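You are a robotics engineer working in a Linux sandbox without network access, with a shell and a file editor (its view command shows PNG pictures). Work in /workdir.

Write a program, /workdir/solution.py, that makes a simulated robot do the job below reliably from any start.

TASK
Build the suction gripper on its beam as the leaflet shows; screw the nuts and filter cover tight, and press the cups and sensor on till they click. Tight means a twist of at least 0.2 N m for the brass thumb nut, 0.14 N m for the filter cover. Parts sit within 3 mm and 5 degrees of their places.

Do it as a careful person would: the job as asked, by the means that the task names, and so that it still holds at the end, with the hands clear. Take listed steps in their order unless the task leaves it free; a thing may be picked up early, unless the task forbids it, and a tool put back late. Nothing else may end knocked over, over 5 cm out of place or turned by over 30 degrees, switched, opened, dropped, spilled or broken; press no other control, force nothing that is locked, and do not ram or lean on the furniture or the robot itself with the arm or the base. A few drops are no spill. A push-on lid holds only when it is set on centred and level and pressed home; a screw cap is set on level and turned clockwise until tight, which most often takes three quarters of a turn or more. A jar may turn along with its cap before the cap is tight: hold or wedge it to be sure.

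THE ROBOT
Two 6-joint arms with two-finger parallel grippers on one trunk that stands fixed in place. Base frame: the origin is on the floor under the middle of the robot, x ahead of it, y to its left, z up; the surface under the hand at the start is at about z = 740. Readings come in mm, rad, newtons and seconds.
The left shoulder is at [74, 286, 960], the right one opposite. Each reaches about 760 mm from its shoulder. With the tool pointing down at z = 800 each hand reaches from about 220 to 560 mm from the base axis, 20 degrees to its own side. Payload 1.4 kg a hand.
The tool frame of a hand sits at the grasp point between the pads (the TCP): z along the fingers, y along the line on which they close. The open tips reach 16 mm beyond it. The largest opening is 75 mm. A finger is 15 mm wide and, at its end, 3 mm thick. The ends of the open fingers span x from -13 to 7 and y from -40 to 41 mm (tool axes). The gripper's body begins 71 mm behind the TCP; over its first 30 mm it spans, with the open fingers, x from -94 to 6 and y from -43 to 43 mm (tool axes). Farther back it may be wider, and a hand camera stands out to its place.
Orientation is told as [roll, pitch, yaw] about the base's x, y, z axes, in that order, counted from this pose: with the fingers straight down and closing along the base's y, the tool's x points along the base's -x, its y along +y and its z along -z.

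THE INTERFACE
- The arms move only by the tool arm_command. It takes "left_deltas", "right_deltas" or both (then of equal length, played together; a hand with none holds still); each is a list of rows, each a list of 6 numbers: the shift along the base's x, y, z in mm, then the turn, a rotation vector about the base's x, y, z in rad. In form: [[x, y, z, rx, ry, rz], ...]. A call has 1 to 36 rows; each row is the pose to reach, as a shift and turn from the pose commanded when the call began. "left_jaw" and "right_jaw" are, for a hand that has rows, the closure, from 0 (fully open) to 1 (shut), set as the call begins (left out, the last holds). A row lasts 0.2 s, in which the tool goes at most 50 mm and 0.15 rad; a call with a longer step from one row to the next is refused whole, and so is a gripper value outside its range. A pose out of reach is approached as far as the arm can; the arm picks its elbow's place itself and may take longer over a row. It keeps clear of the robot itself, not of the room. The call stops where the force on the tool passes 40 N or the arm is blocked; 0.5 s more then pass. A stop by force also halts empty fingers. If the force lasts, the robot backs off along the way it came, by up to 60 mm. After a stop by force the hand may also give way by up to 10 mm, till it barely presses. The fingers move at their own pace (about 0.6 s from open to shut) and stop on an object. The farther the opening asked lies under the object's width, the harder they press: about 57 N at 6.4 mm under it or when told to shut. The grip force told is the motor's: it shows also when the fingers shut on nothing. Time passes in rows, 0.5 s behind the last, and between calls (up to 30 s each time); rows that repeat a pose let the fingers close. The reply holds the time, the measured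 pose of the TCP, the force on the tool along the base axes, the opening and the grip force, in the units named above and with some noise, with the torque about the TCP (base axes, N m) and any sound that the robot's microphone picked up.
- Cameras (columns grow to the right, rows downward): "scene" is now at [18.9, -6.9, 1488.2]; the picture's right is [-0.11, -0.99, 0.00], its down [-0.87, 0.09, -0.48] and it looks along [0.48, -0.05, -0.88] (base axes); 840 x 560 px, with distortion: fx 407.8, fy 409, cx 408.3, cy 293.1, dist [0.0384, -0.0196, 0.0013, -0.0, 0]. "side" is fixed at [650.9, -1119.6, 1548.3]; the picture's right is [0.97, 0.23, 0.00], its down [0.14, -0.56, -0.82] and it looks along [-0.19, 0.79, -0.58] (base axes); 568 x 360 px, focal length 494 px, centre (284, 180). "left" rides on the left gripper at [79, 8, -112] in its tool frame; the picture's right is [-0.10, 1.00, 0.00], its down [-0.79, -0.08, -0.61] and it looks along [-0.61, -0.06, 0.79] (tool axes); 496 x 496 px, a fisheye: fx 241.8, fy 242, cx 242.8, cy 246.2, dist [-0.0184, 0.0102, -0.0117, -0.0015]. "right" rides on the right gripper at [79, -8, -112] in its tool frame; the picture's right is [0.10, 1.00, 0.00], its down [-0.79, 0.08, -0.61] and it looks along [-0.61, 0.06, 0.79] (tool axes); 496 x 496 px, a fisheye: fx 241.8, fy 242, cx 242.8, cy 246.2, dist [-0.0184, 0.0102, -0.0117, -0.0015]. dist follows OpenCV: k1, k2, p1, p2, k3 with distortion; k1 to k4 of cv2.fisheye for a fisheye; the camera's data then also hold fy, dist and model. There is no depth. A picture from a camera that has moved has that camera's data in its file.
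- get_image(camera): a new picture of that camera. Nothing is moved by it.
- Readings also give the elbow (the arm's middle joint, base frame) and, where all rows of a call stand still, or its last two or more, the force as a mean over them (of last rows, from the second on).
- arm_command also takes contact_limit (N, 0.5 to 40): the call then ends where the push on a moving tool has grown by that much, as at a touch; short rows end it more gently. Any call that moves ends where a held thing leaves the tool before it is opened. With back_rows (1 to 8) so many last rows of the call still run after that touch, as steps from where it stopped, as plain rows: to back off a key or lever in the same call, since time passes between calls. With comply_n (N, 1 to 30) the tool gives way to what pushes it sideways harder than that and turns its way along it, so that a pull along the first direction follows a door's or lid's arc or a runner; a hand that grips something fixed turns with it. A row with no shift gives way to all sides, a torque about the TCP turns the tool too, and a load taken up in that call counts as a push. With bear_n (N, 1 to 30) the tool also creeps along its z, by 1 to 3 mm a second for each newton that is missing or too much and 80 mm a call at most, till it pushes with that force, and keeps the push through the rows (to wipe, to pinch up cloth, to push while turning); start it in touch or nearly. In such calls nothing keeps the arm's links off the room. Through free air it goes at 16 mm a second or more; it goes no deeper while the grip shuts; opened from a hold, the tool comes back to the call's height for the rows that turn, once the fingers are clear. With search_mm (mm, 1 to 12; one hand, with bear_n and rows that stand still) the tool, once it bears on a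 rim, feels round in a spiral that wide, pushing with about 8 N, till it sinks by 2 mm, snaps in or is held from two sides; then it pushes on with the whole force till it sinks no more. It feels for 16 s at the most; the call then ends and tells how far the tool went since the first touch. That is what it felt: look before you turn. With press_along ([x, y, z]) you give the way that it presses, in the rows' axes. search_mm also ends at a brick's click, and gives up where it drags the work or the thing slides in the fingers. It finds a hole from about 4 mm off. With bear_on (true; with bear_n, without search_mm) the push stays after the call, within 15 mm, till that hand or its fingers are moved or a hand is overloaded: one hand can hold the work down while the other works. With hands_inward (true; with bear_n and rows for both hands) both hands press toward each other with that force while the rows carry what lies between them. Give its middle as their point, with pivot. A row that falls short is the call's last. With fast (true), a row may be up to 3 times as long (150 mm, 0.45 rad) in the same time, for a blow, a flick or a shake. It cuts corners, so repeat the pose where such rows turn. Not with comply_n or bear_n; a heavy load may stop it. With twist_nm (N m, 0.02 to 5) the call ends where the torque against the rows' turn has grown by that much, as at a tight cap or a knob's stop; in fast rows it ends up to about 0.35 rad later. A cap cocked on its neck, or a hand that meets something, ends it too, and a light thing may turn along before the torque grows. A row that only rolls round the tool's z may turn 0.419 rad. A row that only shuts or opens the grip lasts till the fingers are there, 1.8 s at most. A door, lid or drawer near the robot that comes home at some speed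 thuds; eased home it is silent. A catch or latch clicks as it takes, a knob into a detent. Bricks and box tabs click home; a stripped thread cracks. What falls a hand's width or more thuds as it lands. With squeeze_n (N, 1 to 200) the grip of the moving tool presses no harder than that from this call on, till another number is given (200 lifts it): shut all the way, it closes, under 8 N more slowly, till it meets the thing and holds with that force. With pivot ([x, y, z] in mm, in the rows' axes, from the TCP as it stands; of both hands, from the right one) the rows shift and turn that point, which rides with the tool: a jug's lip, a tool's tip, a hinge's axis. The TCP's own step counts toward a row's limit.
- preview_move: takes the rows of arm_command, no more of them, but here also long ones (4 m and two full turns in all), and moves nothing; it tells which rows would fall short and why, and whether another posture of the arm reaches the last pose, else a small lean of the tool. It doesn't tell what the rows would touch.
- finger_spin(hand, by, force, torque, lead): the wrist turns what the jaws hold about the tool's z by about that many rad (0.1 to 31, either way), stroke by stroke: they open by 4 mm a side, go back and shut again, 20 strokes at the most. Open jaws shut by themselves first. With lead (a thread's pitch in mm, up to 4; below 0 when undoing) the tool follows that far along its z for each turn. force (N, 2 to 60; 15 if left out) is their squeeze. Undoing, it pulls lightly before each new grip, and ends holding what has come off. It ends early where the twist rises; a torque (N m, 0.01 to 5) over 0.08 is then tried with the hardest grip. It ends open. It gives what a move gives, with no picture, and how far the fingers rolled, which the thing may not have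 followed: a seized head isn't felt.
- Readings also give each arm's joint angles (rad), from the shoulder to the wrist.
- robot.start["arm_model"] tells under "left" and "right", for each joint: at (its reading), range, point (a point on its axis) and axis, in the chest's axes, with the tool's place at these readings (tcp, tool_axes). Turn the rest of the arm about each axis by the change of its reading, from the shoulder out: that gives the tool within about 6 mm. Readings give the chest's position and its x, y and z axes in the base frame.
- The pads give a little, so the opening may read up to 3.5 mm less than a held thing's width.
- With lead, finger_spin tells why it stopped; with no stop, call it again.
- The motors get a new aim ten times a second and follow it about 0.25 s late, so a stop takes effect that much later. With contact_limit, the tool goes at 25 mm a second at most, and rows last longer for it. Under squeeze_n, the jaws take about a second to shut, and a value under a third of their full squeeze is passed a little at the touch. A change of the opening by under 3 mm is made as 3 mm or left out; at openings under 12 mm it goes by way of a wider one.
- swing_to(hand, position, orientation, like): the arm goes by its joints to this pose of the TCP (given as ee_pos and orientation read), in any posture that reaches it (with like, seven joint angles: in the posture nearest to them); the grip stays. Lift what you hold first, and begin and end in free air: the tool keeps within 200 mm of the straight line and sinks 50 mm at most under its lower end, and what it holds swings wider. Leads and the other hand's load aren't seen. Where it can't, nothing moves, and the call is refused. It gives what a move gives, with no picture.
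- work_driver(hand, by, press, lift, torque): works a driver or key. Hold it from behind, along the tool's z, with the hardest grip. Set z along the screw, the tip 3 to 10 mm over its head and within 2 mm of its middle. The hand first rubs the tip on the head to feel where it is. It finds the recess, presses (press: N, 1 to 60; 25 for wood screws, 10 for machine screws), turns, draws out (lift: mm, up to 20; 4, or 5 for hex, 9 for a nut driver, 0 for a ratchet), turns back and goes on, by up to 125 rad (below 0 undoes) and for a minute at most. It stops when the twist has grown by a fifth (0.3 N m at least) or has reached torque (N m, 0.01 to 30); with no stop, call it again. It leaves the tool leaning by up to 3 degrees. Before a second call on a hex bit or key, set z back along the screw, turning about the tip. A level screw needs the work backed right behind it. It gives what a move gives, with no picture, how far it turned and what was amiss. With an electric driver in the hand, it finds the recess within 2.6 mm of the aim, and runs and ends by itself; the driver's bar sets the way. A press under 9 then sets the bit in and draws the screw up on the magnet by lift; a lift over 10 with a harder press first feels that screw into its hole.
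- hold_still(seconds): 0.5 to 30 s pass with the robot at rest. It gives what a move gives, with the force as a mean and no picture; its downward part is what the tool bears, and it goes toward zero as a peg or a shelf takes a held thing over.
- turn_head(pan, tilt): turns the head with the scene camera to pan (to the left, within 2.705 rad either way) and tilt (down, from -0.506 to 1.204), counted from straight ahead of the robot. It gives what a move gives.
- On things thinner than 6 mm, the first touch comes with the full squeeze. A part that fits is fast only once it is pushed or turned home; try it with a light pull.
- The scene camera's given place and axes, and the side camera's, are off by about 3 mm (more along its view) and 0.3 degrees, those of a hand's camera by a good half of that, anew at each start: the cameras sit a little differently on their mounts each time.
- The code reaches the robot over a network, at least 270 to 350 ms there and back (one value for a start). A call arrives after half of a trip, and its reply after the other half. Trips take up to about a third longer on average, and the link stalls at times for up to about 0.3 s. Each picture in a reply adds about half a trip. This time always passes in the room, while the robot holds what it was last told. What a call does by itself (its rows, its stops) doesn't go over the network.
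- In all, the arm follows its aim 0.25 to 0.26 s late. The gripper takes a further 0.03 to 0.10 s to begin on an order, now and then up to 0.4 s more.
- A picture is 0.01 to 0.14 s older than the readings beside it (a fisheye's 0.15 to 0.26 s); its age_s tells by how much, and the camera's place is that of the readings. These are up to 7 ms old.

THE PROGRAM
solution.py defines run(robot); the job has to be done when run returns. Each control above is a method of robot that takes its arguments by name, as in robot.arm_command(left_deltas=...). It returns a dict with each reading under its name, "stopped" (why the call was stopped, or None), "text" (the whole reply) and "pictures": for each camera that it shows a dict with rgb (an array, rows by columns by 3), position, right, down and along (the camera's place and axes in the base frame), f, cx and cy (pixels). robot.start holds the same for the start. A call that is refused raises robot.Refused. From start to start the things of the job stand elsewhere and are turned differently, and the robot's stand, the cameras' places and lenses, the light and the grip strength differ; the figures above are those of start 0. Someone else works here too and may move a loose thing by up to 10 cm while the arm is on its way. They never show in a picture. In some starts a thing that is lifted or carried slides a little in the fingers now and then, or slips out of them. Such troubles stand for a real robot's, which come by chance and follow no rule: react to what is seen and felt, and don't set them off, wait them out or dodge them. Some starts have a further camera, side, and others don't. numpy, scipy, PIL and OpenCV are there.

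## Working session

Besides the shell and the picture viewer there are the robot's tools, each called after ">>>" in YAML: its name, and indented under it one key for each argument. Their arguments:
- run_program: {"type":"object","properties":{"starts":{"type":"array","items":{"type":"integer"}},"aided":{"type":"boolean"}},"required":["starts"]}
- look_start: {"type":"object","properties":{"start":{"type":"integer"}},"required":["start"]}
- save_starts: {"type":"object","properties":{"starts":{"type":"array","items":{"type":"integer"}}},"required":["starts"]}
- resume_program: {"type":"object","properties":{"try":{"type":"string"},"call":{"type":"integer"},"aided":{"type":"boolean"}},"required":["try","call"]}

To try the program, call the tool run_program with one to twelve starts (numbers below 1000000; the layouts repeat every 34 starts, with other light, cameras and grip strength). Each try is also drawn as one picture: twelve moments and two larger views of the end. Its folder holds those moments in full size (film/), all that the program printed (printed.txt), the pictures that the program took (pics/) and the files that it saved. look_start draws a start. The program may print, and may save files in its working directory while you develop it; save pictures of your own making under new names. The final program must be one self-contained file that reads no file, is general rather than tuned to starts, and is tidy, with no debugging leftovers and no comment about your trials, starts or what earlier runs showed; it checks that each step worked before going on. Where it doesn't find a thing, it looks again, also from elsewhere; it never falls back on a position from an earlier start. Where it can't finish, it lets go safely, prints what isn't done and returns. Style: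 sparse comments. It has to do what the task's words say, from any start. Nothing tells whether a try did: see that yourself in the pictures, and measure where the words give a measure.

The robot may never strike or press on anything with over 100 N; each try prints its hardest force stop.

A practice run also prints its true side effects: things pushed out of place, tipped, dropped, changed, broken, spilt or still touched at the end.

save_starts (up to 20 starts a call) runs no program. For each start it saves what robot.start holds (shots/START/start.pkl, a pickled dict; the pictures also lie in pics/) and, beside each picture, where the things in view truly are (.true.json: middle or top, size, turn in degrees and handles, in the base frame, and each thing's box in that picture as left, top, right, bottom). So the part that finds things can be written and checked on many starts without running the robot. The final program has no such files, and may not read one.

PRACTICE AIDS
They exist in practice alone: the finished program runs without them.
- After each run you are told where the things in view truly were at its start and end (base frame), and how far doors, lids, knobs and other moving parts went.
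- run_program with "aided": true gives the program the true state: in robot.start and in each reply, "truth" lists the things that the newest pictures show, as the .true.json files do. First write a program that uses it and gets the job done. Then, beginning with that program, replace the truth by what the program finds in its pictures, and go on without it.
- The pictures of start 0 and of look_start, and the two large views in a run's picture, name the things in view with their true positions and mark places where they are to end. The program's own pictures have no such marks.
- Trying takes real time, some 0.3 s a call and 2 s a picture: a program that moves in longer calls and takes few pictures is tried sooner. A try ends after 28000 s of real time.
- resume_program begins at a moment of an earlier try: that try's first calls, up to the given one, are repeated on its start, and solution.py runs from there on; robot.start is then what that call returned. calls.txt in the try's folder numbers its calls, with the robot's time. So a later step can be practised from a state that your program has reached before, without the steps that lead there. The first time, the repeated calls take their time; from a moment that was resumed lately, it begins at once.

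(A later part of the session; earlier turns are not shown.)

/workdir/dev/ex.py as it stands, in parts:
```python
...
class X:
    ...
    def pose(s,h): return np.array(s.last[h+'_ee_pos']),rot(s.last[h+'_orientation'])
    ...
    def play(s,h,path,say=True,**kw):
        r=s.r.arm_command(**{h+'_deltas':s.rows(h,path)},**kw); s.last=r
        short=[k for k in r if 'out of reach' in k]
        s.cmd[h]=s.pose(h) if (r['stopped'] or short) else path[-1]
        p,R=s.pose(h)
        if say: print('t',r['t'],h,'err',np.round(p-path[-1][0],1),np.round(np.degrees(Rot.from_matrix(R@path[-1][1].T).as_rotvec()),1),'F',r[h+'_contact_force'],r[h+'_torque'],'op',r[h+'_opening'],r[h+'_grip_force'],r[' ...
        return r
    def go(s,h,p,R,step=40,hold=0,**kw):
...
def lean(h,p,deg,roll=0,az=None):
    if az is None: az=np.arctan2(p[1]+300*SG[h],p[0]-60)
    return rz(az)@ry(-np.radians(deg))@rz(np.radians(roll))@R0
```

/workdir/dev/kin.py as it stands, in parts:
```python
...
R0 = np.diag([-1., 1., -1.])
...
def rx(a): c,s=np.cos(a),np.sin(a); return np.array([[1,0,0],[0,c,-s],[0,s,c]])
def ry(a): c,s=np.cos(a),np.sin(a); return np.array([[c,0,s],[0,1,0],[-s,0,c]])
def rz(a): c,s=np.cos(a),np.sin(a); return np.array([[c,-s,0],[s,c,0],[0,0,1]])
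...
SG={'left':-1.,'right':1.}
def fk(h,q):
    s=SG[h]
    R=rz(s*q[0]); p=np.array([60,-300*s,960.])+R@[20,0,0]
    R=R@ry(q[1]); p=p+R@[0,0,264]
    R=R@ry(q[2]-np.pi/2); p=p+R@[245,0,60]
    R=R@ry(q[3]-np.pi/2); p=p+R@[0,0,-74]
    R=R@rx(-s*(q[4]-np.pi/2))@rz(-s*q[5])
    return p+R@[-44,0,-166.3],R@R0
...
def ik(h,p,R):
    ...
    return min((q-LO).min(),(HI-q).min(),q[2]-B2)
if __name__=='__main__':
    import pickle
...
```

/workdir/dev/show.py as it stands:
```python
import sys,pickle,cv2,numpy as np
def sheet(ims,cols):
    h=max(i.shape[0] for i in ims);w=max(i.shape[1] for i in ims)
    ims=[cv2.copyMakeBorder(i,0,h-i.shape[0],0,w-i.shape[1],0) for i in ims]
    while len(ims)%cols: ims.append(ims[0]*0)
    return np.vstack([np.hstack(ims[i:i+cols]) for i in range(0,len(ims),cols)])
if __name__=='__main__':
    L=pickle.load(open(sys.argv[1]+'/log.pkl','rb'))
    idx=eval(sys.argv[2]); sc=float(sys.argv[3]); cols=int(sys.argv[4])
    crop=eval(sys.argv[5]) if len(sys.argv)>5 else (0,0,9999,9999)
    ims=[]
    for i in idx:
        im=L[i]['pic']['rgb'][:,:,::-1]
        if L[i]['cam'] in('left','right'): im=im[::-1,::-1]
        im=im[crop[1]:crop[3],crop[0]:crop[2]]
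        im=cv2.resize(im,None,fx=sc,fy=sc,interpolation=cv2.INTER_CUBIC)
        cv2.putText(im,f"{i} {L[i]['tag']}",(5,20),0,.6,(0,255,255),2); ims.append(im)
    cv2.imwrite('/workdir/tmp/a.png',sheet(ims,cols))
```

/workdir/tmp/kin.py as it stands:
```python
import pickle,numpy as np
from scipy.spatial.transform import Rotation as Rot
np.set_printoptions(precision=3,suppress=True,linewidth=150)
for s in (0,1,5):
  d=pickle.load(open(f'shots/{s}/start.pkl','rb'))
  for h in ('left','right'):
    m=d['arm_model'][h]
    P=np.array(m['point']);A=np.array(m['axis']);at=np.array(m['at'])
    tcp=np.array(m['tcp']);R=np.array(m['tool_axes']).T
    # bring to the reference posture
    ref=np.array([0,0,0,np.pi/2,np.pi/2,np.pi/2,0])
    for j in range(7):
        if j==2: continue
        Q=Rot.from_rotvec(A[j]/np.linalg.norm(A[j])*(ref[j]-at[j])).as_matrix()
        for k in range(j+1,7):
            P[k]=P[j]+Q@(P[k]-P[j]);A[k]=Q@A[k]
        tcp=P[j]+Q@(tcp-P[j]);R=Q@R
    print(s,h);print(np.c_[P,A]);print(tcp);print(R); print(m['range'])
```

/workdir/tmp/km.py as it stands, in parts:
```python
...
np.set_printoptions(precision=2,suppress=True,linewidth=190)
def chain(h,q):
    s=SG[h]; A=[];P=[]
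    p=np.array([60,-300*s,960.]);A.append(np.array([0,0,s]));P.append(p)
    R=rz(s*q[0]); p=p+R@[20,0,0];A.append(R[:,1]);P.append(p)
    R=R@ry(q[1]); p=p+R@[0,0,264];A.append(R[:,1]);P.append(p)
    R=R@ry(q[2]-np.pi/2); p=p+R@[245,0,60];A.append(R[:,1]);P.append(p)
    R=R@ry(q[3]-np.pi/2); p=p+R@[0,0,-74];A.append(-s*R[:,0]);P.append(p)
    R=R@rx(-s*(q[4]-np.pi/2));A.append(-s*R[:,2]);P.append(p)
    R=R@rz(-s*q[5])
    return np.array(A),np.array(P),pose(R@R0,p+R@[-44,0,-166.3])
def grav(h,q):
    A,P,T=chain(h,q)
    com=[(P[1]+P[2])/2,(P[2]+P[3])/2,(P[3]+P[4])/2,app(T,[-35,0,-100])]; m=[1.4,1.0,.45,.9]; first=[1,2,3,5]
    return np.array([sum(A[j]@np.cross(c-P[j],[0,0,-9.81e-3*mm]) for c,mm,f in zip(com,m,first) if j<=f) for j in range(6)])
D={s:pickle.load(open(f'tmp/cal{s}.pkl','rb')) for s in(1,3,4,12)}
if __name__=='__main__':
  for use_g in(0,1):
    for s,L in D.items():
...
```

```bash
cd /workdir; cat tmp/tr.py; ls runs/006_start0; cat runs/006_start0/printed.txt | head -120; cat runs/006_start0/calls.txt | head -20
```

```text
import json,glob,collections
for s in range(34):
    T={}
    for f in glob.glob(f'shots/{s}/pics/*.true.json'):
        for t in json.load(open(f))['things']:
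            T[(t['name'],tuple(t.get('centre',t.get('top',()))))]=t
    c=collections.Counter(k[0] for k in T)
    print(s,dict((k.split()[-1],v) for k,v in c.items()))
    for k,t in sorted(T.items()):
        if t['tilt']>2 or t['foot_top_z'][0]>741 or t['centre'][0]>640 or set(t)-{'name','centre','size','yaw','tilt','foot_top_z','box'}: print('    ',t['name'],t['centre'],t['tilt'],t['foot_top_z'], set(t)-{'name','centre','size','yaw','tilt','foot_top_z','box'} or '')
calls.txt
film
film.png
pics
printed.txt
solution.py
t 2.3 left err [-10.1  -1.9  -2.2] [0.7 1.2 2.1] F [-2.8, -0.1, -1.1] [0.01, 0.06, 0.04] op 75.0 0.1 None []
go t 4.6 dq mrad [ -1.1 -23.8  17.6  43.   -4.8  26. ] err [-12.7  -4.5   3.6] [-0.1  2.4 -1.4] F [-3.8, -1.9, -0.9]
hold t 5.8 dq mrad [ -1.1 -23.8  12.6  38.   -4.8  14. ] err [-9.8 -3.8  5.5] [-0.1  1.6 -0.7] F [-4.9, -1.9, -0.5]
hold t 7.1 dq mrad [ -1.1 -23.8  12.6  36.   -4.8  14. ] err [-9.7 -3.7  5.6] [-0.1  1.6 -0.7] F [-4.3, -2.5, 0.7]
hold t 8.3 dq mrad [ -1.1 -23.8  12.6  36.   -4.8  14. ] err [-9.5 -3.5  5.6] [-0.1  1.6 -0.7] F [-4.5, -2.4, -0.4]
still t 12.2 dq mrad [ -1.1 -21.8  10.6  36.   -4.8  14. ] err [-9.  -3.1  5.6] [ 0.   1.6 -0.7] F [-4.4, -2.0, -0.2]
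fix t 13.4 dq mrad [ -2.3 -32.5  21.   29.5 -11.1  16.8] err [-0.3  0.6  2.4] [ 0.4 -0.2 -0.1] F [-4.6, -2.0, -0.9]
fix t 14.7 dq mrad [ -2.4 -27.2  19.4  24.2 -14.7  19.5] err [ 1.   0.7 -1.5] [ 0.3 -0.1  0. ] F [-4.5, -2.3, 0.2]
fix t 15.9 dq mrad [ -3.6 -24.2  11.   15.9 -12.3  18.4] err [3.8 1.2 1.5] [ 0.2 -0.7 -0.1] F [-4.8, -1.8, -0.9]
fix t 17.2 dq mrad [ -4.  -20.5   1.8   8.7 -10.   14.1] err [3.9 1.2 1.6] [ 0.2 -0.8  0.2] F [-1.1, -1.8, 1.3]
fix t 18.4 dq mrad [ -2.5 -17.7  -6.2   0.2  -9.2   9.2] err [3.7 1.3 1.4] [ 0.2 -0.7  0.3] F [-1.7, -0.8, 0.0]
[2, 0, 0] t 19.5 dq mrad [ -0.7 -25.7   7.8  -5.8  -8.5  10.8] err [3.6 1.3 1.2] [ 0.2 -0.7  0.3] F [-3.9, -2.1, 0.1]
[2, 0, 0] t 20.5 dq mrad [ -0.9 -23.8  12.9 -11.8  -9.8  12.4] err [ 5.3  1.6 -1.1] [ 0.1 -0.6  0.1] F [-5.7, -2.8, -0.6]
[2, 0, 0] t 21.7 dq mrad [ -1.1 -24.9  11.3 -15.   -9.   14. ] err [8.3 2.4 0.2] [ 0.2 -0.9  0.1] F [-5.0, -2.1, -0.7]
[2, 0, 0] t 22.7 dq mrad [  0.6 -29.2  22.8 -21.3  -8.3  13.6] err [ 8.7  2.  -1.2] [ 0.2 -0.8  0.1] F [-5.6, -2.2, -1.2]
[-2, 0, 0] t 23.8 dq mrad [ -1.1 -20.9   8.3 -15.   -7.   12. ] err [ 8.5  2.5 -1.1] [ 0.2 -0.8  0.2] F [-3.0, -0.9, -0.6]
[-2, 0, 0] t 24.8 dq mrad [ -0.9 -12.8  -6.1  -8.8  -7.8  10.4] err [ 8.3  3.  -1. ] [ 0.2 -0.9  0.2] F [-0.5, -0.9, -0.5]
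[-2, 0, 0] t 25.9 dq mrad [ -0.7  -4.7 -18.2  -2.8  -8.5   8.8] err [ 7.8  3.  -1.5] [ 0.2 -0.8  0.4] F [2.1, 1.1, 0.2]
[-2, 0, 0] t 26.9 dq mrad [ -2.5   3.3 -15.2   3.2  -9.2   7.2] err [ 3.5  1.1 -6.5] [-0.3  0.1  0.4] F [2.5, 1.2, 1.0]
[0, 2, 0] t 28.0 dq mrad [ -6.2  -0.6  -8.4   0.3 -10.8   5.8] err [ 3.4  1.2 -6.6] [-0.3  0.1  0.4] F [1.3, 0.0, 0.5]
[0, 2, 0] t 29.0 dq mrad [ -7.9  -4.5  -1.5  -2.7 -12.3   2.4] err [ 2.9  1.9 -6.6] [-0.3  0.1  0.4] F [0.7, -0.3, 0.2]
[0, 2, 0] t 30.1 dq mrad [ -6.6  -7.5   3.4  -5.8 -13.8  -1. ] err [ 2.   4.5 -6.8] [-0.3  0.1  0.6] F [-1.3, -1.3, 0.0]
[0, 2, 0] t 31.1 dq mrad [ -7.3 -11.5  10.5  -8.9 -14.3  -4.4] err [ 1.2  5.9 -6.8] [-0.3  0.1  0.8] F [-1.8, -1.0, -0.4]
[0, -2, 0] t 32.2 dq mrad [ -3.6  -7.5   3.4  -5.8 -12.8  -1. ] err [ 1.2  6.  -6.8] [-0.3  0.1  0.8] F [-0.9, -1.4, -0.7]
[0, -2, 0] t 33.2 dq mrad [ -0.9  -3.5  -3.5  -2.7 -11.3   2.4] err [ 1.7  4.9 -6.9] [-0.4  0.   0.7] F [-0.4, -0.4, 0.3]
[0, -2, 0] t 34.3 dq mrad [ 0.8 -0.6 -8.4  0.3 -9.8  5.8] err [ 1.8  4.6 -6.8] [-0.4  0.   0.7] F [0.9, 0.1, 0.8]
[0, -2, 0] t 35.3 dq mrad [  2.5   3.3 -15.2   3.2  -8.2   7.2] err [ 2.1  3.7 -6.6] [-0.4  0.   0.6] F [1.9, 1.8, -0.4]
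[0, 0, -2] t 36.4 dq mrad [  2.5   1.4 -17.    9.9  -8.2   7.2] err [ 1.6  3.2 -7.7] [-0.5  0.2  0.6] F [1.3, 1.4, 1.1]
[0, 0, -2] t 37.4 dq mrad [  2.5  -0.5 -17.8  16.6  -8.2   7.2] err [ 0.4  2.4 -9.3] [-0.6  0.5  0.6] F [1.7, 1.1, 0.6]
[0, 0, -2] t 38.5 dq mrad [  2.5  -2.5 -20.5  23.2  -8.2   7.2] err [ 0.4  2.3 -9.6] [-0.6  0.5  0.6] F [1.5, 1.2, 1.0]
[0, 0, -2] t 39.5 dq mrad [  2.5  -3.5 -24.1  27.9  -8.2   7.2] err [ -0.4   2.3 -10.4] [-0.7  0.6  0.6] F [1.1, 1.1, 0.7]
[0, 0, 2] t 40.6 dq mrad [  2.5  -1.5 -19.5  23.2  -8.2   7.2] err [ -0.4   2.2 -10.4] [-0.7  0.6  0.6] F [0.3, 0.5, 0.9]
[0, 0, 2] t 41.6 dq mrad [  2.5   0.5 -14.8  16.6  -8.2   7.2] err [ -0.5   2.1 -10.4] [-0.7  0.6  0.6] F [0.5, -0.5, 0.3]
[0, 0, 2] t 42.7 dq mrad [  2.5   2.4 -10.    9.9  -8.2   7.2] err [ -0.4   2.  -10.4] [-0.7  0.6  0.6] F [0.1, 0.2, 0.2]
[0, 0, 2] t 43.7 dq mrad [ 2.5  3.3 -5.2  3.2 -8.2  7.2] err [ -0.5   2.1 -10.3] [-0.7  0.6  0.6] F [1.9, 0.0, -0.2]
fix t 45.0 dq mrad [  6.6  27.3 -10.3  -0.4  -4.    2.9] err [-0.6  1.3 -9.8] [-0.7  0.7  0.5] F [3.7, 1.7, -1.5]
fix t 46.2 dq mrad [ 10.   44.  -15.8  -2.5  -0.7  -3.1] err [ 0.6  0.4 -5.8] [-0.4  0.3  0.3] F [3.8, 2.9, 0.0]
fix t 47.5 dq mrad [  9.4  40.5 -19.   -6.5   1.6  -9.1] err [2.1 1.  1.9] [-0.  -0.6  0.2] F [4.9, 3.0, -0.4]
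go t 49.7 dq mrad [  0.   28.5 -10.7  30.1   5.2  12. ] err [-6.6 -0.5 -6.5] [-0.2  2.6 -0.7] F [3.3, 0.9, -1.2]
hold t 51.0 dq mrad [ -2.   24.5 -10.7  25.1   5.2   7. ] err [-5.4 -1.3 -5.5] [-0.3  2.3 -0.6] F [3.8, -0.5, 0.0]
hold t 52.2 dq mrad [ -2.   24.5 -10.7  25.1   5.2   7. ] err [-5.5 -1.3 -5.5] [-0.3  2.2 -0.6] F [3.5, 0.3, 0.3]
hold t 53.5 dq mrad [ -2.   24.5 -10.7  25.1   5.2   7. ] err [-5.5 -1.3 -5.4] [-0.3  2.2 -0.6] F [3.3, -0.3, -0.9]
still t 57.3 dq mrad [-2.  22.5 -8.7 25.1  5.2  7. ] err [-5.7 -1.3 -5.4] [-0.2  2.2 -0.5] F [3.0, 0.3, -0.8]
fix t 58.6 dq mrad [-2.6 22.9 -9.3 22.8  9.2 11.2] err [ 0.7 -0.7  0.1] [-0.2 -0.2 -0.4] F [3.7, -0.5, -0.7]
fix t 59.8 dq mrad [-2.9 22.3 -8.7 18.4 11.6  9.7] err [ 0.6 -0.6  0. ] [-0.1 -0.2  0. ] F [3.1, 0.6, -0.9]
fix t 61.1 dq mrad [-3.6 21.5 -5.5 14.5  9.3  7.9] err [0.4 0.3 0.1] [ 0.  -0.2  0.2] F [1.4, 0.3, -0.5]
fix t 62.3 dq mrad [-2.7 19.9 -3.5 10.7 10.9  5.9] err [0.4 0.2 0.1] [ 0.  -0.2  0.2] F [1.5, 0.2, -0.9]
fix t 63.6 dq mrad [-2.  16.3 -1.5  6.9 10.4  3.6] err [0.4 0.2 0.2] [ 0.  -0.2  0.2] F [3.3, -0.1, -1.6]
[2, 0, 0] t 64.6 dq mrad [-2.   9.7  8.2  3.9 10.4  3.6] err [0.3 0.1 0.2] [ 0.  -0.2  0.2] F [0.0, -0.1, -1.1]
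[2, 0, 0] t 65.7 dq mrad [-2.   5.  17.9  0.8 10.4  3.6] err [0.4 0.4 0.1] [ 0.  -0.2  0.2] F [1.1, -0.3, -0.7]
[2, 0, 0] t 66.7 dq mrad [ 0.  -1.6 25.7 -2.4 10.4  3.6] err [0.6 0.4 0.1] [ 0.  -0.2  0.2] F [-2.2, 0.5, -0.6]
[2, 0, 0] t 67.8 dq mrad [-2.  -8.3 23.5 -5.6 10.4  3.6] err [6.  0.2 3. ] [ 0.  -1.   0.2] F [-2.9, 0.3, -0.2]
[-2, 0, 0] t 68.8 dq mrad [-2.  -1.6  8.7 -2.4 10.4  3.6] err [7.6 0.3 3.8] [ 0.  -1.2  0.2] F [-0.2, -0.9, -0.5]
[-2, 0, 0] t 69.9 dq mrad [ 0.   5.  -1.1  0.8 10.4  3.6] err [7.6 0.4 3.9] [ 0.  -1.3  0.2] F [0.1, -1.1, -0.3]
[-2, 0, 0] t 70.9 dq mrad [  0.   11.7 -10.8   3.9  10.4   3.6] err [7.6 0.6 4. ] [ 0.  -1.3  0.2] F [1.3, -0.6, -0.8]
[-2, 0, 0] t 72.0 dq mrad [ -2.   16.3 -13.5   6.9  10.4   3.6] err [5.  0.4 2.7] [ 0.  -0.9  0.2] F [2.1, 0.1, -0.1]
[0, 2, 0] t 73.0 dq mrad [ -5.7  16.3 -11.5   7.    9.3  -1. ] err [4.4 0.9 2.3] [ 0.  -0.8  0.3] F [2.4, -0.1, -0.7]
[0, 2, 0] t 74.1 dq mrad [ -8.3  16.2 -11.4   7.    8.2  -6.5] err [4.3 2.2 2.2] [ 0.  -0.8  0.5] F [1.6, -1.1, 0.2]
[0, 2, 0] t 75.1 dq mrad [ -7.   16.1 -11.3   7.    7.1 -12.1] err [4.2 4.4 2. ] [ 0.  -0.8  0.8] F [2.9, -0.2, -0.8]
[0, 2, 0] t 76.2 dq mrad [ -8.6  16.  -11.1   7.    5.9 -15.6] err [4.2 5.8 2.5] [ 0.  -0.7  0.9] F [2.7, -0.6, 0.3]
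[0, -2, 0] t 77.2 dq mrad [ -2.   16.1 -10.3   7.    7.1 -10.1] err [4.2 6.  2.5] [ 0.  -0.7  0.9] F [2.5, -0.3, -0.1]
[0, -2, 0] t 78.3 dq mrad [  2.7  16.2 -10.4   7.    8.2  -4.5] err [4.1 5.4 2.5] [ 0.  -0.7  0.9] F [2.7, 0.5, 0.2]
[0, -2, 0] t 79.3 dq mrad [  2.3  16.3 -10.5   7.    9.3  -1. ] err [3.9 3.7 2.4] [ 0.  -0.7  0.7] F [2.1, 0.5, -0.5]
[0, -2, 0] t 80.4 dq mrad [  8.   16.3 -10.5   6.9   8.4   4.6] err [3.8 3.5 2.3] [ 0.  -0.7  0.7] F [1.8, 0.1, -0.7]
[0, 0, -2] t 81.4 dq mrad [  8.   12.5 -12.1  12.3   8.4   4.6] err [3.7 3.4 2.2] [ 0.  -0.7  0.7] F [2.2, 1.5, -0.3]
[0, 0, -2] t 82.5 dq mrad [  8.    8.6 -13.6  19.7   8.4   4.6] err [2.7 3.5 1.4] [ 0.  -0.6  0.7] F [2.2, 0.5, 0.4]
[0, 0, -2] t 83.5 dq mrad [  8.    4.7 -12.1  23.1   8.4   4.6] err [2.  3.5 0.3] [ 0.  -0.6  0.7] F [0.7, 1.4, 1.4]
[0, 0, -2] t 84.6 dq mrad [  8.    0.7 -13.5  25.4   8.4   4.6] err [ 2.5  3.4 -0.3] [ 0.  -0.7  0.7] F [2.1, -0.5, 0.4]
[0, 0, 2] t 85.6 dq mrad [  8.    4.7 -10.1  16.1   8.4   4.6] err [ 2.6  3.4 -0.3] [ 0.  -0.7  0.7] F [1.9, 1.4, 0.2]
[0, 0, 2] t 86.7 dq mrad [ 8.   8.6 -6.6 10.7  8.4  4.6] err [ 2.5  3.4 -0.3] [ 0.  -0.7  0.7] F [1.1, 0.6, 0.7]
[0, 0, 2] t 87.7 dq mrad [ 8.  12.5 -3.1  3.3  8.4  4.6] err [ 2.5  3.3 -0.2] [ 0.  -0.7  0.6] F [1.4, -0.8, 0.3]
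[0, 0, 2] t 88.8 dq mrad [ 8.  14.3  0.5 -4.1  8.4  4.6] err [2.5 3.3 0. ] [ 0.  -0.7  0.6] F [1.2, 0.5, -0.7]
fix t 90.0 dq mrad [  7.6  12.6   3.1 -17.5   8.1   3.3] err [2.2 0.4 0.2] [ 0.1 -0.7  0.1] F [1.2, 1.1, -1.4]
fix t 91.3 dq mrad [  5.9  10.2   5.7 -29.1   5.6   1.6] err [ 2.1 -0.5  0.1] [ 0.1 -0.7  0. ] F [0.7, 0.0, -1.9]
fix t 92.5 dq mrad [  3.6   7.7   8.8 -32.1   5.2  -0.8] err [ 0.2 -0.3  0.2] [ 0.  -0.3  0. ] F [1.0, 0.4, -0.9]
t: 92.5
left_ee_pos: [296.2, 380.2, 979.5]
left_orientation: [0.007, 0.007, 0.007]
left_contact_force: [-0.5, 0.2, 0.3]
left_torque: [0.0, 0.02, -0.01]
left_opening: 75.0
left_grip_force: 0.0
left_joint angles: [-0.274, 0.077, 0.0, 1.749, 1.319, 1.58, -0.267]
left_elbow: [99.0, 311.0, 1222.9]
right_ee_pos: [400.2, -300.3, 830.2]
right_orientation: [0.0, -0.18, 0.0]
right_contact_force: [1.0, 0.4, -0.9]
right_torque: [0.04, -0.04, -0.02]
right_opening: 75.0
right_grip_force: 0.1
right_joint angles: [-0.002, 0.403, 0.0, 1.941, 0.618, 1.571, -0.002]
right_elbow: [183.9, -299.9, 1203.0]
right joints allow a turn about the tool's z of: [2.094, -2.094]
chest position: [0.1, 0.2, 960.0]
chest axes: [[1.0, 0.0, 0.0], [0.0, 1.0, 0.0], [0.0, 0.0, 1.0]]
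head pan, tilt: [-0.106, 1.068]
1 2.3 s arm_command
2 4.6 s arm_command
3 5.8 s arm_command
4 7.1 s arm_command
5 8.3 s arm_command
6 12.2 s hold_still
7 13.4 s arm_command
8 14.7 s arm_command
9 15.9 s arm_command
10 17.2 s arm_command
11 18.4 s arm_command
12 19.5 s arm_command
13 20.5 s arm_command
14 21.7 s arm_command
15 22.7 s arm_command
16 23.8 s arm_command
17 24.8 s arm_command
18 25.9 s arm_command
19 26.9 s arm_command
20 28.0 s arm_command
```

```bash
cd /workdir; cat > tmp/far.py <<'E'
import json,glob,pickle,numpy as np
Bs=pickle.load(open('tmp/beams.pkl','rb'))
for s in range(34):
    T={}
    for f in glob.glob(f'shots/{s}/pics/*.true.json'):
        for t in json.load(open(f))['things']:
            T[(t['name'],tuple(t['centre']))]=t
    o=[]
    for (n,c),t in T.items():
        r=min(np.hypot(c[0]-60,c[1]-g*300) for g in(-1,1))
        if r>600: o.append((int(r),n.split()[-1],int(c[0]),int(c[1])))
    b=Bs[s][:2,3]
    rc=max(min(np.hypot(b[0]+56-60,b[1]+y-g*300) for g in(-1,1)) for y in(-138,-46,46,138))
    print(s,np.round(b),'cup r',int(rc),len(T),sorted(o)[::-1])
E
python3 tmp/far.py
```

```text
0 [493. -20.] cup r 560 16 [(601, 'cup', 660, -262)]
1 [594.  33.] cup r 655 16 [(675, 'nut', 734, 343), (667, 'cup', 722, -211), (657, 'cup', 654, 17), (647, 'nut', 668, 77)]
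2 [597. -28.] cup r 656 16 [(702, 'nut', 758, 222), (653, 'cup', 656, -32), (630, 'cup', 660, -107), (622, 'cup', 679, -232)]
3 [499.  35.] cup r 572 16 []
4 [546. -18.] cup r 606 16 [(603, 'cup', 649, -170)]
5 [497.  26.] cup r 567 16 [(604, 'cup', 591, 12)]
6 [494.  25.] cup r 563 16 []
7 [538. -26.] cup r 602 16 [(628, 'cup', 622, -18)]
8 [591.  31.] cup r 652 16 [(641, 'nut', 696, 383), (637, 'arm', 675, 134), (614, 'arm', 660, 434)]
9 [547. -18.] cup r 607 16 []
10 [446. -22.] cup r 520 16 []
11 [494.  24.] cup r 563 16 []
12 [440.  27.] cup r 519 16 []
13 [600.  31.] cup r 660 16 [(672, 'nut', 731, 254), (625, 'arm', 654, 103), (619, 'cup', 660, -145), (615, 'element', 674, -347)]
14 [548. -21.] cup r 609 16 [(610, 'cup', 624, -66)]
15 [492. -22.] cup r 560 16 []
16 [641.  36.] cup r 699 16 [(743, 'cup', 783, -127), (732, 'cup', 782, -178), (658, 'nut', 715, 367)]
17 [500. -18.] cup r 565 16 [(624, 'nut', 680, 224)]
18 [597.  36.] cup r 660 16 [(737, 'arm', 792, 387), (635, 'arm', 677, 149), (629, 'nut', 688, 344), (621, 'nut', 680, 252), (607, 'element', 666, -346)]
19 [499.  28.] cup r 569 16 [(629, 'element', 686, -230)]
20 [444.  29.] cup r 523 16 []
21 [547. -30.] cup r 612 16 [(638, 'nut', 637, 26)]
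22 [491.  31.] cup r 564 16 []
23 [588. -19.] cup r 644 16 [(733, 'nut', 793, 272), (678, 'cup', 689, -46), (641, 'cup', 680, -137), (628, 'nut', 662, 121), (624, 'nut', 672, 178)]
24 [496.  30.] cup r 568 16 []
25 [537. -11.] cup r 595 16 []
26 [546. -25.] cup r 610 16 [(617, 'nut', 616, -32)]
27 [491. -21.] cup r 559 16 []
28 [585. -24.] cup r 644 16 [(665, 'nut', 668, 29), (649, 'nut', 709, 304), (608, 'cup', 657, -182)]
29 [497. -26.] cup r 566 16 []
30 [495. -19.] cup r 561 16 []
31 [493. -27.] cup r 564 16 [(655, 'cup', 714, -251)]
32 [596.  27.] cup r 655 16 [(659, 'nut', 709, 416), (655, 'cup', 684, 100), (643, 'arm', 678, -122), (610, 'nut', 659, 182)]
33 [442. -22.] cup r 517 16 []
```

```bash
cd /workdir; cat > tmp/v1.py <<'E'
import sys,pickle,cv2;sys.path.insert(0,'dev')
from show import sheet
ims=[]
for s in eval(sys.argv[1]):
    d=pickle.load(open(f'shots/{s}/start.pkl','rb'))
    im=d['pictures'][sys.argv[2]]['rgb'][:,:,::-1].copy()
    if sys.argv[2] in('left','right'): im=im[::-1,::-1].copy()
    im=(255*(im/255.)**.8).astype('uint8')
    cv2.putText(im,str(s),(5,20),0,.7,(0,255,255),2);ims.append(im)
cv2.imwrite('tmp/a.png',sheet(ims,int(sys.argv[3])))
E
python3 tmp/v1.py "[2,13,16,18,23,1]" scene 2
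```

```text
(no output)
```

View /workdir/tmp/a.png

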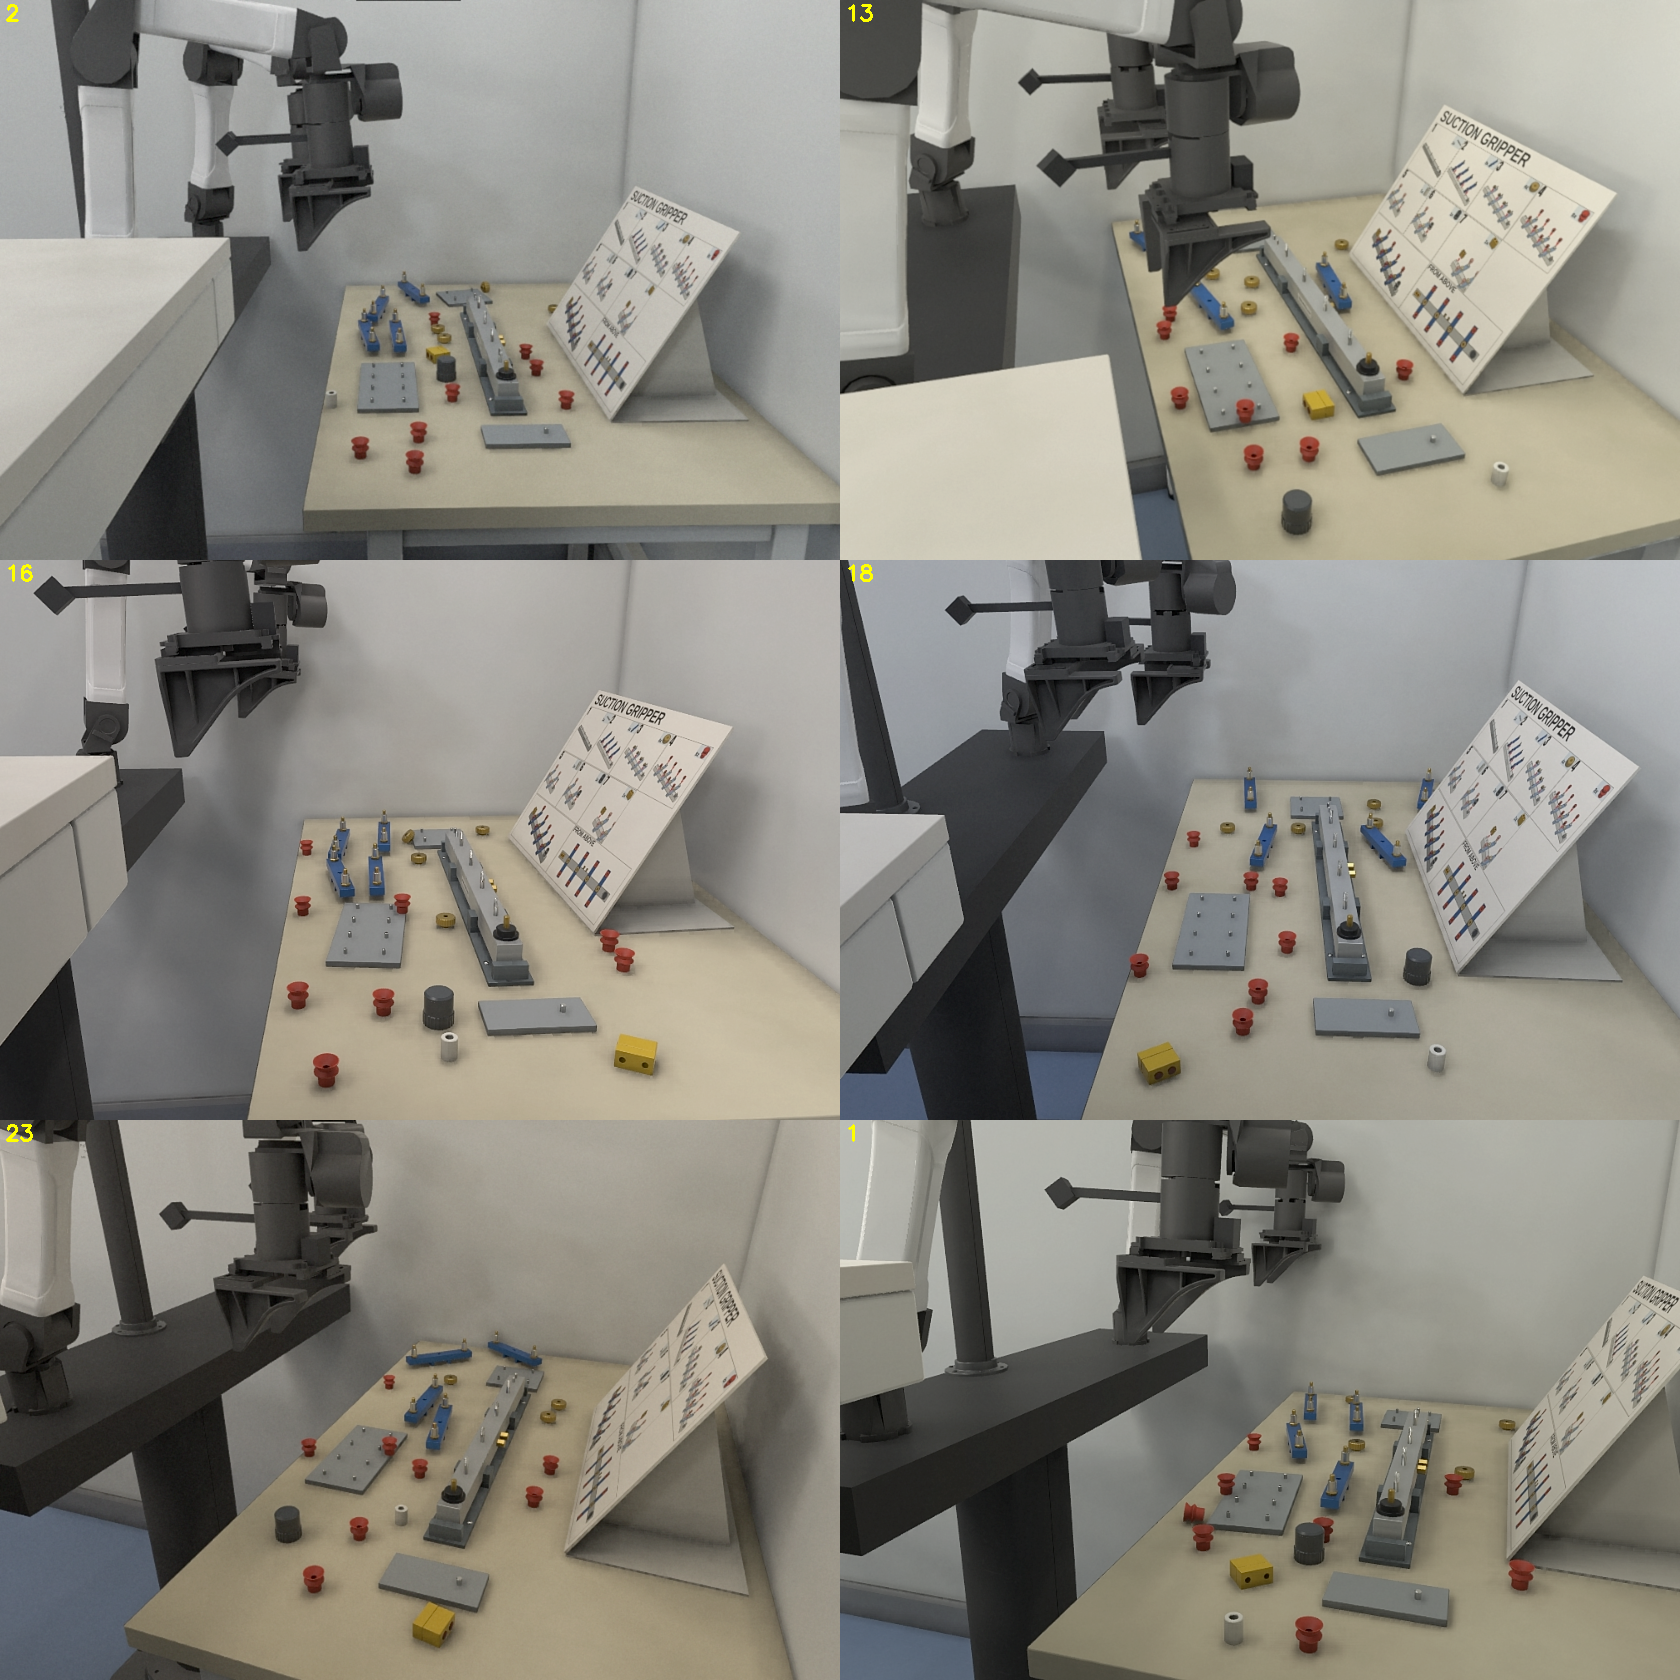

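```bash
cd /workdir; cat >> dev/kin.py <<'E'
E
python3 - <<'E'
s=open('/workdir/dev/kin.py').read()
s=s[:s.index("if __name__")]
s+='''def chain(h,q):
    s=SG[h]; A=[];P=[]
    p=np.array([60,-300*s,960.]);A.append(np.array([0,0,s]));P.append(p)
    R=rz(s*q[0]); p=p+R@[20,0,0];A.append(R[:,1]);P.append(p)
    R=R@ry(q[1]); p=p+R@[0,0,264];A.append(R[:,1]);P.append(p)
    R=R@ry(q[2]-np.pi/2); p=p+R@[245,0,60];A.append(R[:,1]);P.append(p)
    R=R@ry(q[3]-np.pi/2); p=p+R@[0,0,-74];A.append(-s*R[:,0]);P.append(p)
    R=R@rx(-s*(q[4]-np.pi/2));A.append(-s*R[:,2]);P.append(p)
    R=R@rz(-s*q[5]); T=np.eye(4); T[:3,:3]=R@R0; T[:3,3]=p+R@[-44,0,-166.3]
    return np.array(A),np.array(P),T
def jac(h,q):
    A,P,T=chain(h,q); return np.vstack([np.cross(A,T[:3,3]-P).T,A.T])
def grav(h,q):
    A,P,T=chain(h,q)
    com=[(P[1]+P[2])/2,(P[2]+P[3])/2,(P[3]+P[4])/2,T[:3,:3]@[-35,0,-100]+T[:3,3]]; m=[1.4,1.0,.45,.9]; first=[1,2,3,5]
    return np.array([sum(A[j]@np.cross(c-P[j],[0,0,-9.81e-3*mm]) for c,mm,f in zip(com,m,first) if j<=f) for j in range(6)])
'''
open('/workdir/dev/kin.py','w').write(s)
E
cat > solution.py <<'E'
import os; os.environ['OMP_NUM_THREADS']=os.environ['OPENBLAS_NUM_THREADS']='1'
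import sys,time; sys.path.insert(0,'/workdir/dev')
from ex import *
BAND=np.array([8,28,20,26,9,14])*1e-3
def run(robot):
    st=int(os.getcwd().split('start')[-1]); rng=np.random.default_rng(st)
    x=X(robot); log=[]
    x.go('left',[300,330,980],R0,say=False)
    h='right'
    def send(Q,tag,**kw):
        r=x.play(h,[fk(h,q) for q in Q],say=False)
        log.append(dict(tag=tag,Q=np.array(Q),t=r['t'],q=ik(h,*x.pose(h)),qr=np.delete(r[h+'_joint angles'],2),F=np.r_[r[h+'_contact_force'],r[h+'_torque']],**kw))
    for p,deg in(([400,-300,880],10),([600,-150,900],35)):
        R=lean(h,p,deg,20); x.go(h,p,R,say=False); q0=ik(h,np.array(p,float),R)
        if st%4==0:
            for k in range(40):
                q=q0+rng.normal(0,2,6)*BAND; send([q],'step',q0=q0); send([q]*3,'hold',q0=q0)
        if st%4 in(1,2):
            for k in range(24):
                q=q0+rng.normal(0,2,6)*BAND; send([q],'step',q0=q0)
                a0,a1,n,rep=[(3,.8,8,1),(2,.6,6,2),(2.5,1.,14,1)][k%3] if st%4==1 else [(4,1.,8,1),(1.6,.7,8,2),(3,1.5,8,1)][k%3]
                Q=[q0+BAND*a*(-1)**i for i,a in enumerate(np.linspace(a0,a1,n)) for _ in range(rep)]+[q0]
                send(Q,'dither',q0=q0,par=(a0,a1,n,rep)); send([q0]*2,'hold',q0=q0)
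        if st%4==3:
            for k in range(70):
                q=log[-1]['q'] if k else q0
                a=rng.uniform(1,3.5,6)*np.where(abs(q-q0)>.03,np.sign(q0-q),rng.choice([-1,1],6))
                send([q,q+a*BAND,q],'pulse',q0=q0,a=a,before=q)
    pickle.dump(log,open('log.pkl','wb'))
E
```

```text
(no output)
```

>>> run_program:
  starts: [0,1,2,3]

```text
start 0: the program crashed; ended at 12 s after 9 calls; force stops 0; side effects: none; picture: runs/008_start0/film.png
truly, at the start (base frame, mm): blue cross arm middle [405.0, -115.0, 763.0], turned 9.0 degrees; blue cross arm middle [310.0, 76.0, 763.0], turned -177.0 degrees; blue cross arm middle [464.0, 390.0, 763.0], turned -78.0 degrees; blue cross arm middle [340.0, 307.0, 763.0], turned 0.0 degrees; white filter element middle [619.0, -170.0, 751.0], turned -147.0 degrees; brass thumb nut middle [623.0, 378.0, 747.0], turned 13.0 degrees; red suction cup middle [541.0, -432.0, 751.0], turned -36.0 degrees; red suction cup middle [660.0, -262.0, 751.0], turned 101.0 degrees; brass thumb nut middle [556.0, 32.0, 747.0], turned 22.0 degrees; red suction cup middle [293.0, -297.0, 751.0], turned 53.0 degrees; red suction cup middle [359.0, 77.0, 751.0], turned 28.0 degrees; brass thumb nut middle [296.0, 233.0, 747.0], turned 169.0 degrees; red suction cup middle [572.0, -247.0, 751.0], turned 80.0 degrees; red suction cup middle [246.0, -141.0, 751.0], turned -121.0 degrees; brass thumb nut middle [644.0, 333.0, 747.0], turned 169.0 degrees; red suction cup middle [402.0, 167.0, 751.0], turned 134.0 degrees
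truly, at the end (base frame, mm): blue cross arm middle [405.0, -115.0, 763.0], turned 9.0 degrees; blue cross arm middle [310.0, 76.0, 763.0], turned -177.0 degrees; blue cross arm middle [464.0, 390.0, 763.0], turned -78.0 degrees; blue cross arm middle [340.0, 307.0, 763.0], turned 0.0 degrees; white filter element middle [619.0, -170.0, 751.0], turned -147.0 degrees; brass thumb nut middle [623.0, 378.0, 747.0], turned 13.0 degrees; red suction cup middle [541.0, -432.0, 751.0], turned -36.0 degrees; red suction cup middle [660.0, -262.0, 751.0], turned 101.0 degrees; brass thumb nut middle [556.0, 32.0, 747.0], turned 22.0 degrees; red suction cup middle [293.0, -297.0, 751.0], turned 53.0 degrees; red suction cup middle [359.0, 77.0, 751.0], turned 28.0 degrees; brass thumb nut middle [296.0, 233.0, 747.0], turned 169.0 degrees; red suction cup middle [572.0, -247.0, 751.0], turned 80.0 degrees; red suction cup middle [246.0, -141.0, 751.0], turned -121.0 degrees; brass thumb nut middle [644.0, 333.0, 747.0], turned 169.0 degrees; red suction cup middle [402.0, 167.0, 751.0], turned 134.0 degrees
Traceback (most recent call last):
  File "solution.py", line 17, in run
    q=q0+rng.normal(0,2,6)*BAND; send([q],'step',q0=q0); send([q]*3,'hold',q0=q0)
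                                 ~~~~^^^^^^^^^^^^^^^^^^
  File "solution.py", line 11, in send
    r=x.play(h,[fk(h,q) for q in Q],say=False)
  File "/workdir/dev/ex.py", line 12, in play
    r=s.r.arm_command(**{h+'_deltas':s.rows(h,path)},**kw); s.last=r
Refused: row 1 steps farther than a row can; nothing moved

start 1: the program crashed; ended at 5 s after 4 calls; force stops 0; side effects: none; picture: runs/008_start1/film.png
truly, at the start (base frame, mm): blue cross arm middle [514.0, -31.0, 763.0], turned -178.0 degrees; blue cross arm middle [419.0, 131.0, 763.0], turned -162.0 degrees; blue cross arm middle [398.0, 334.0, 763.0], turned 12.0 degrees; blue cross arm middle [487.0, 295.0, 763.0], turned 9.0 degrees; white filter element middle [488.0, -379.0, 751.0], turned 97.0 degrees; brass thumb nut middle [459.0, 430.0, 747.0], turned 150.0 degrees; red suction cup middle [522.0, -171.0, 751.0], turned 0.0 degrees; red suction cup middle [722.0, -211.0, 751.0], turned 75.0 degrees; brass thumb nut middle [668.0, 77.0, 747.0], turned 35.0 degrees; red suction cup middle [369.0, -166.0, 750.0], turned -97.0 degrees; red suction cup middle [550.0, -371.0, 751.0], turned 163.0 degrees; brass thumb nut middle [734.0, 343.0, 747.0], turned -167.0 degrees; red suction cup middle [654.0, 17.0, 751.0], turned -164.0 degrees; red suction cup middle [383.0, -92.0, 759.0], turned 167.0 degrees; brass thumb nut middle [509.0, 154.0, 747.0], turned -98.0 degrees; red suction cup middle [359.0, 107.0, 751.0], turned -169.0 degrees
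truly, at the end (base frame, mm): blue cross arm middle [514.0, -31.0, 763.0], turned -178.0 degrees; blue cross arm middle [419.0, 131.0, 763.0], turned -162.0 degrees; blue cross arm middle [398.0, 334.0, 763.0], turned 12.0 degrees; blue cross arm middle [487.0, 295.0, 763.0], turned 9.0 degrees; white filter element middle [488.0, -379.0, 751.0], turned 97.0 degrees; brass thumb nut middle [459.0, 430.0, 747.0], turned 150.0 degrees; red suction cup middle [522.0, -171.0, 751.0], turned 0.0 degrees; red suction cup middle [722.0, -211.0, 751.0], turned 75.0 degrees; brass thumb nut middle [668.0, 77.0, 747.0], turned 35.0 degrees; red suction cup middle [369.0, -166.0, 750.0], turned -97.0 degrees; red suction cup middle [550.0, -371.0, 751.0], turned 163.0 degrees; brass thumb nut middle [734.0, 343.0, 747.0], turned -167.0 degrees; red suction cup middle [654.0, 17.0, 751.0], turned -164.0 degrees; red suction cup middle [383.0, -92.0, 759.0], turned 167.0 degrees; brass thumb nut middle [509.0, 154.0, 747.0], turned -98.0 degrees; red suction cup middle [359.0, 107.0, 751.0], turned -169.0 degrees
Traceback (most recent call last):
  File "solution.py", line 23, in run
    send(Q,'dither',q0=q0,par=(a0,a1,n,rep)); send([q0]*2,'hold',q0=q0)
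    ~~~~^^^^^^^^^^^^^^^^^^^^^^^^^^^^^^^^^^^^
  File "solution.py", line 11, in send
    r=x.play(h,[fk(h,q) for q in Q],say=False)
  File "/workdir/dev/ex.py", line 12, in play
    r=s.r.arm_command(**{h+'_deltas':s.rows(h,path)},**kw); s.last=r
Refused: row 1 steps farther than a row can; nothing moved

start 2: the program crashed; ended at 4 s after 3 calls; force stops 0; side effects: none; picture: runs/008_start2/film.png
truly, at the start (base frame, mm): blue cross arm middle [388.0, 58.0, 763.0], turned 9.0 degrees; blue cross arm middle [440.0, 52.0, 763.0], turned -177.0 degrees; blue cross arm middle [405.0, 218.0, 763.0], turned 171.0 degrees; blue cross arm middle [478.0, 336.0, 763.0], turned -161.0 degrees; white filter element middle [341.0, -217.0, 751.0], turned 122.0 degrees; brass thumb nut middle [636.0, 374.0, 752.0], turned -69.0 degrees; red suction cup middle [512.0, 151.0, 751.0], turned 69.0 degrees; red suction cup middle [463.0, -329.0, 751.0], turned 143.0 degrees; brass thumb nut middle [524.0, 52.0, 747.0], turned 145.0 degrees; red suction cup middle [518.0, -202.0, 751.0], turned 110.0 degrees; red suction cup middle [455.0, -409.0, 751.0], turned 24.0 degrees; brass thumb nut middle [516.0, 105.0, 747.0], turned 84.0 degrees; red suction cup middle [660.0, -107.0, 751.0], turned -70.0 degrees; red suction cup middle [679.0, -232.0, 751.0], turned 165.0 degrees; brass thumb nut middle [758.0, 222.0, 747.0], turned 9.0 degrees; red suction cup middle [656.0, -32.0, 751.0], turned 87.0 degrees
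truly, at the end (base frame, mm): blue cross arm middle [388.0, 58.0, 763.0], turned 9.0 degrees; blue cross arm middle [440.0, 52.0, 763.0], turned -177.0 degrees; blue cross arm middle [405.0, 218.0, 763.0], turned 171.0 degrees; blue cross arm middle [478.0, 336.0, 763.0], turned -161.0 degrees; white filter element middle [341.0, -217.0, 751.0], turned 122.0 degrees; brass thumb nut middle [636.0, 374.0, 752.0], turned -69.0 degrees; red suction cup middle [512.0, 151.0, 751.0], turned 69.0 degrees; red suction cup middle [463.0, -329.0, 751.0], turned 143.0 degrees; brass thumb nut middle [524.0, 52.0, 747.0], turned 145.0 degrees; red suction cup middle [518.0, -202.0, 751.0], turned 110.0 degrees; red suction cup middle [455.0, -409.0, 751.0], turned 24.0 degrees; brass thumb nut middle [516.0, 105.0, 747.0], turned 84.0 degrees; red suction cup middle [660.0, -107.0, 751.0], turned -70.0 degrees; red suction cup middle [679.0, -232.0, 751.0], turned 165.0 degrees; brass thumb nut middle [758.0, 222.0, 747.0], turned 9.0 degrees; red suction cup middle [656.0, -32.0, 751.0], turned 87.0 degrees
Traceback (most recent call last):
  File "solution.py", line 20, in run
    q=q0+rng.normal(0,2,6)*BAND; send([q],'step',q0=q0)
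                                 ~~~~^^^^^^^^^^^^^^^^^^
  File "solution.py", line 11, in send
    r=x.play(h,[fk(h,q) for q in Q],say=False)
  File "/workdir/dev/ex.py", line 12, in play
    r=s.r.arm_command(**{h+'_deltas':s.rows(h,path)},**kw); s.last=r
Refused: row 1 steps farther than a row can; nothing moved

start 3: the program crashed; ended at 4 s after 3 calls; force stops 0; side effects: none; picture: runs/008_start3/film.png
truly, at the start (base frame, mm): blue cross arm middle [319.0, 26.0, 763.0], turned -93.0 degrees; blue cross arm middle [246.0, 227.0, 763.0], turned 0.0 degrees; blue cross arm middle [341.0, 411.0, 763.0], turned 54.0 degrees; blue cross arm middle [372.0, 165.0, 763.0], turned 173.0 degrees; white filter element middle [628.0, -279.0, 751.0], turned 45.0 degrees; brass thumb nut middle [595.0, 183.0, 747.0], turned -11.0 degrees; red suction cup middle [276.0, 110.0, 751.0], turned -133.0 degrees; red suction cup middle [403.0, -259.0, 751.0], turned 106.0 degrees; brass thumb nut middle [608.0, 278.0, 747.0], turned -85.0 degrees; red suction cup middle [302.0, -285.0, 751.0], turned -91.0 degrees; red suction cup middle [431.0, 21.0, 751.0], turned 18.0 degrees; brass thumb nut middle [296.0, 236.0, 747.0], turned 52.0 degrees; red suction cup middle [323.0, 89.0, 751.0], turned -110.0 degrees; red suction cup middle [259.0, -236.0, 751.0], turned 86.0 degrees; brass thumb nut middle [389.0, 321.0, 747.0], turned 94.0 degrees; red suction cup middle [419.0, -143.0, 751.0], turned -137.0 degrees
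truly, at the end (base frame, mm): blue cross arm middle [319.0, 26.0, 763.0], turned -93.0 degrees; blue cross arm middle [246.0, 227.0, 763.0], turned 0.0 degrees; blue cross arm middle [341.0, 411.0, 763.0], turned 54.0 degrees; blue cross arm middle [372.0, 165.0, 763.0], turned 173.0 degrees; white filter element middle [628.0, -279.0, 751.0], turned 45.0 degrees; brass thumb nut middle [595.0, 183.0, 747.0], turned -11.0 degrees; red suction cup middle [276.0, 110.0, 751.0], turned -133.0 degrees; red suction cup middle [403.0, -259.0, 751.0], turned 106.0 degrees; brass thumb nut middle [608.0, 278.0, 747.0], turned -85.0 degrees; red suction cup middle [302.0, -285.0, 751.0], turned -91.0 degrees; red suction cup middle [431.0, 21.0, 751.0], turned 18.0 degrees; brass thumb nut middle [296.0, 236.0, 747.0], turned 52.0 degrees; red suction cup middle [323.0, 89.0, 751.0], turned -110.0 degrees; red suction cup middle [259.0, -236.0, 751.0], turned 86.0 degrees; brass thumb nut middle [389.0, 321.0, 747.0], turned 94.0 degrees; red suction cup middle [419.0, -143.0, 751.0], turned -137.0 degrees
Traceback (most recent call last):
  File "solution.py", line 28, in run
    send([q,q+a*BAND,q],'pulse',q0=q0,a=a,before=q)
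    ~~~~^^^^^^^^^^^^^^^^^^^^^^^^^^^^^^^^^^^^^^^^^^^
  File "solution.py", line 11, in send
    r=x.play(h,[fk(h,q) for q in Q],say=False)
  File "/workdir/dev/ex.py", line 12, in play
    r=s.r.arm_command(**{h+'_deltas':s.rows(h,path)},**kw); s.last=r
Refused: row 2 steps farther than a row can; nothing moved
```

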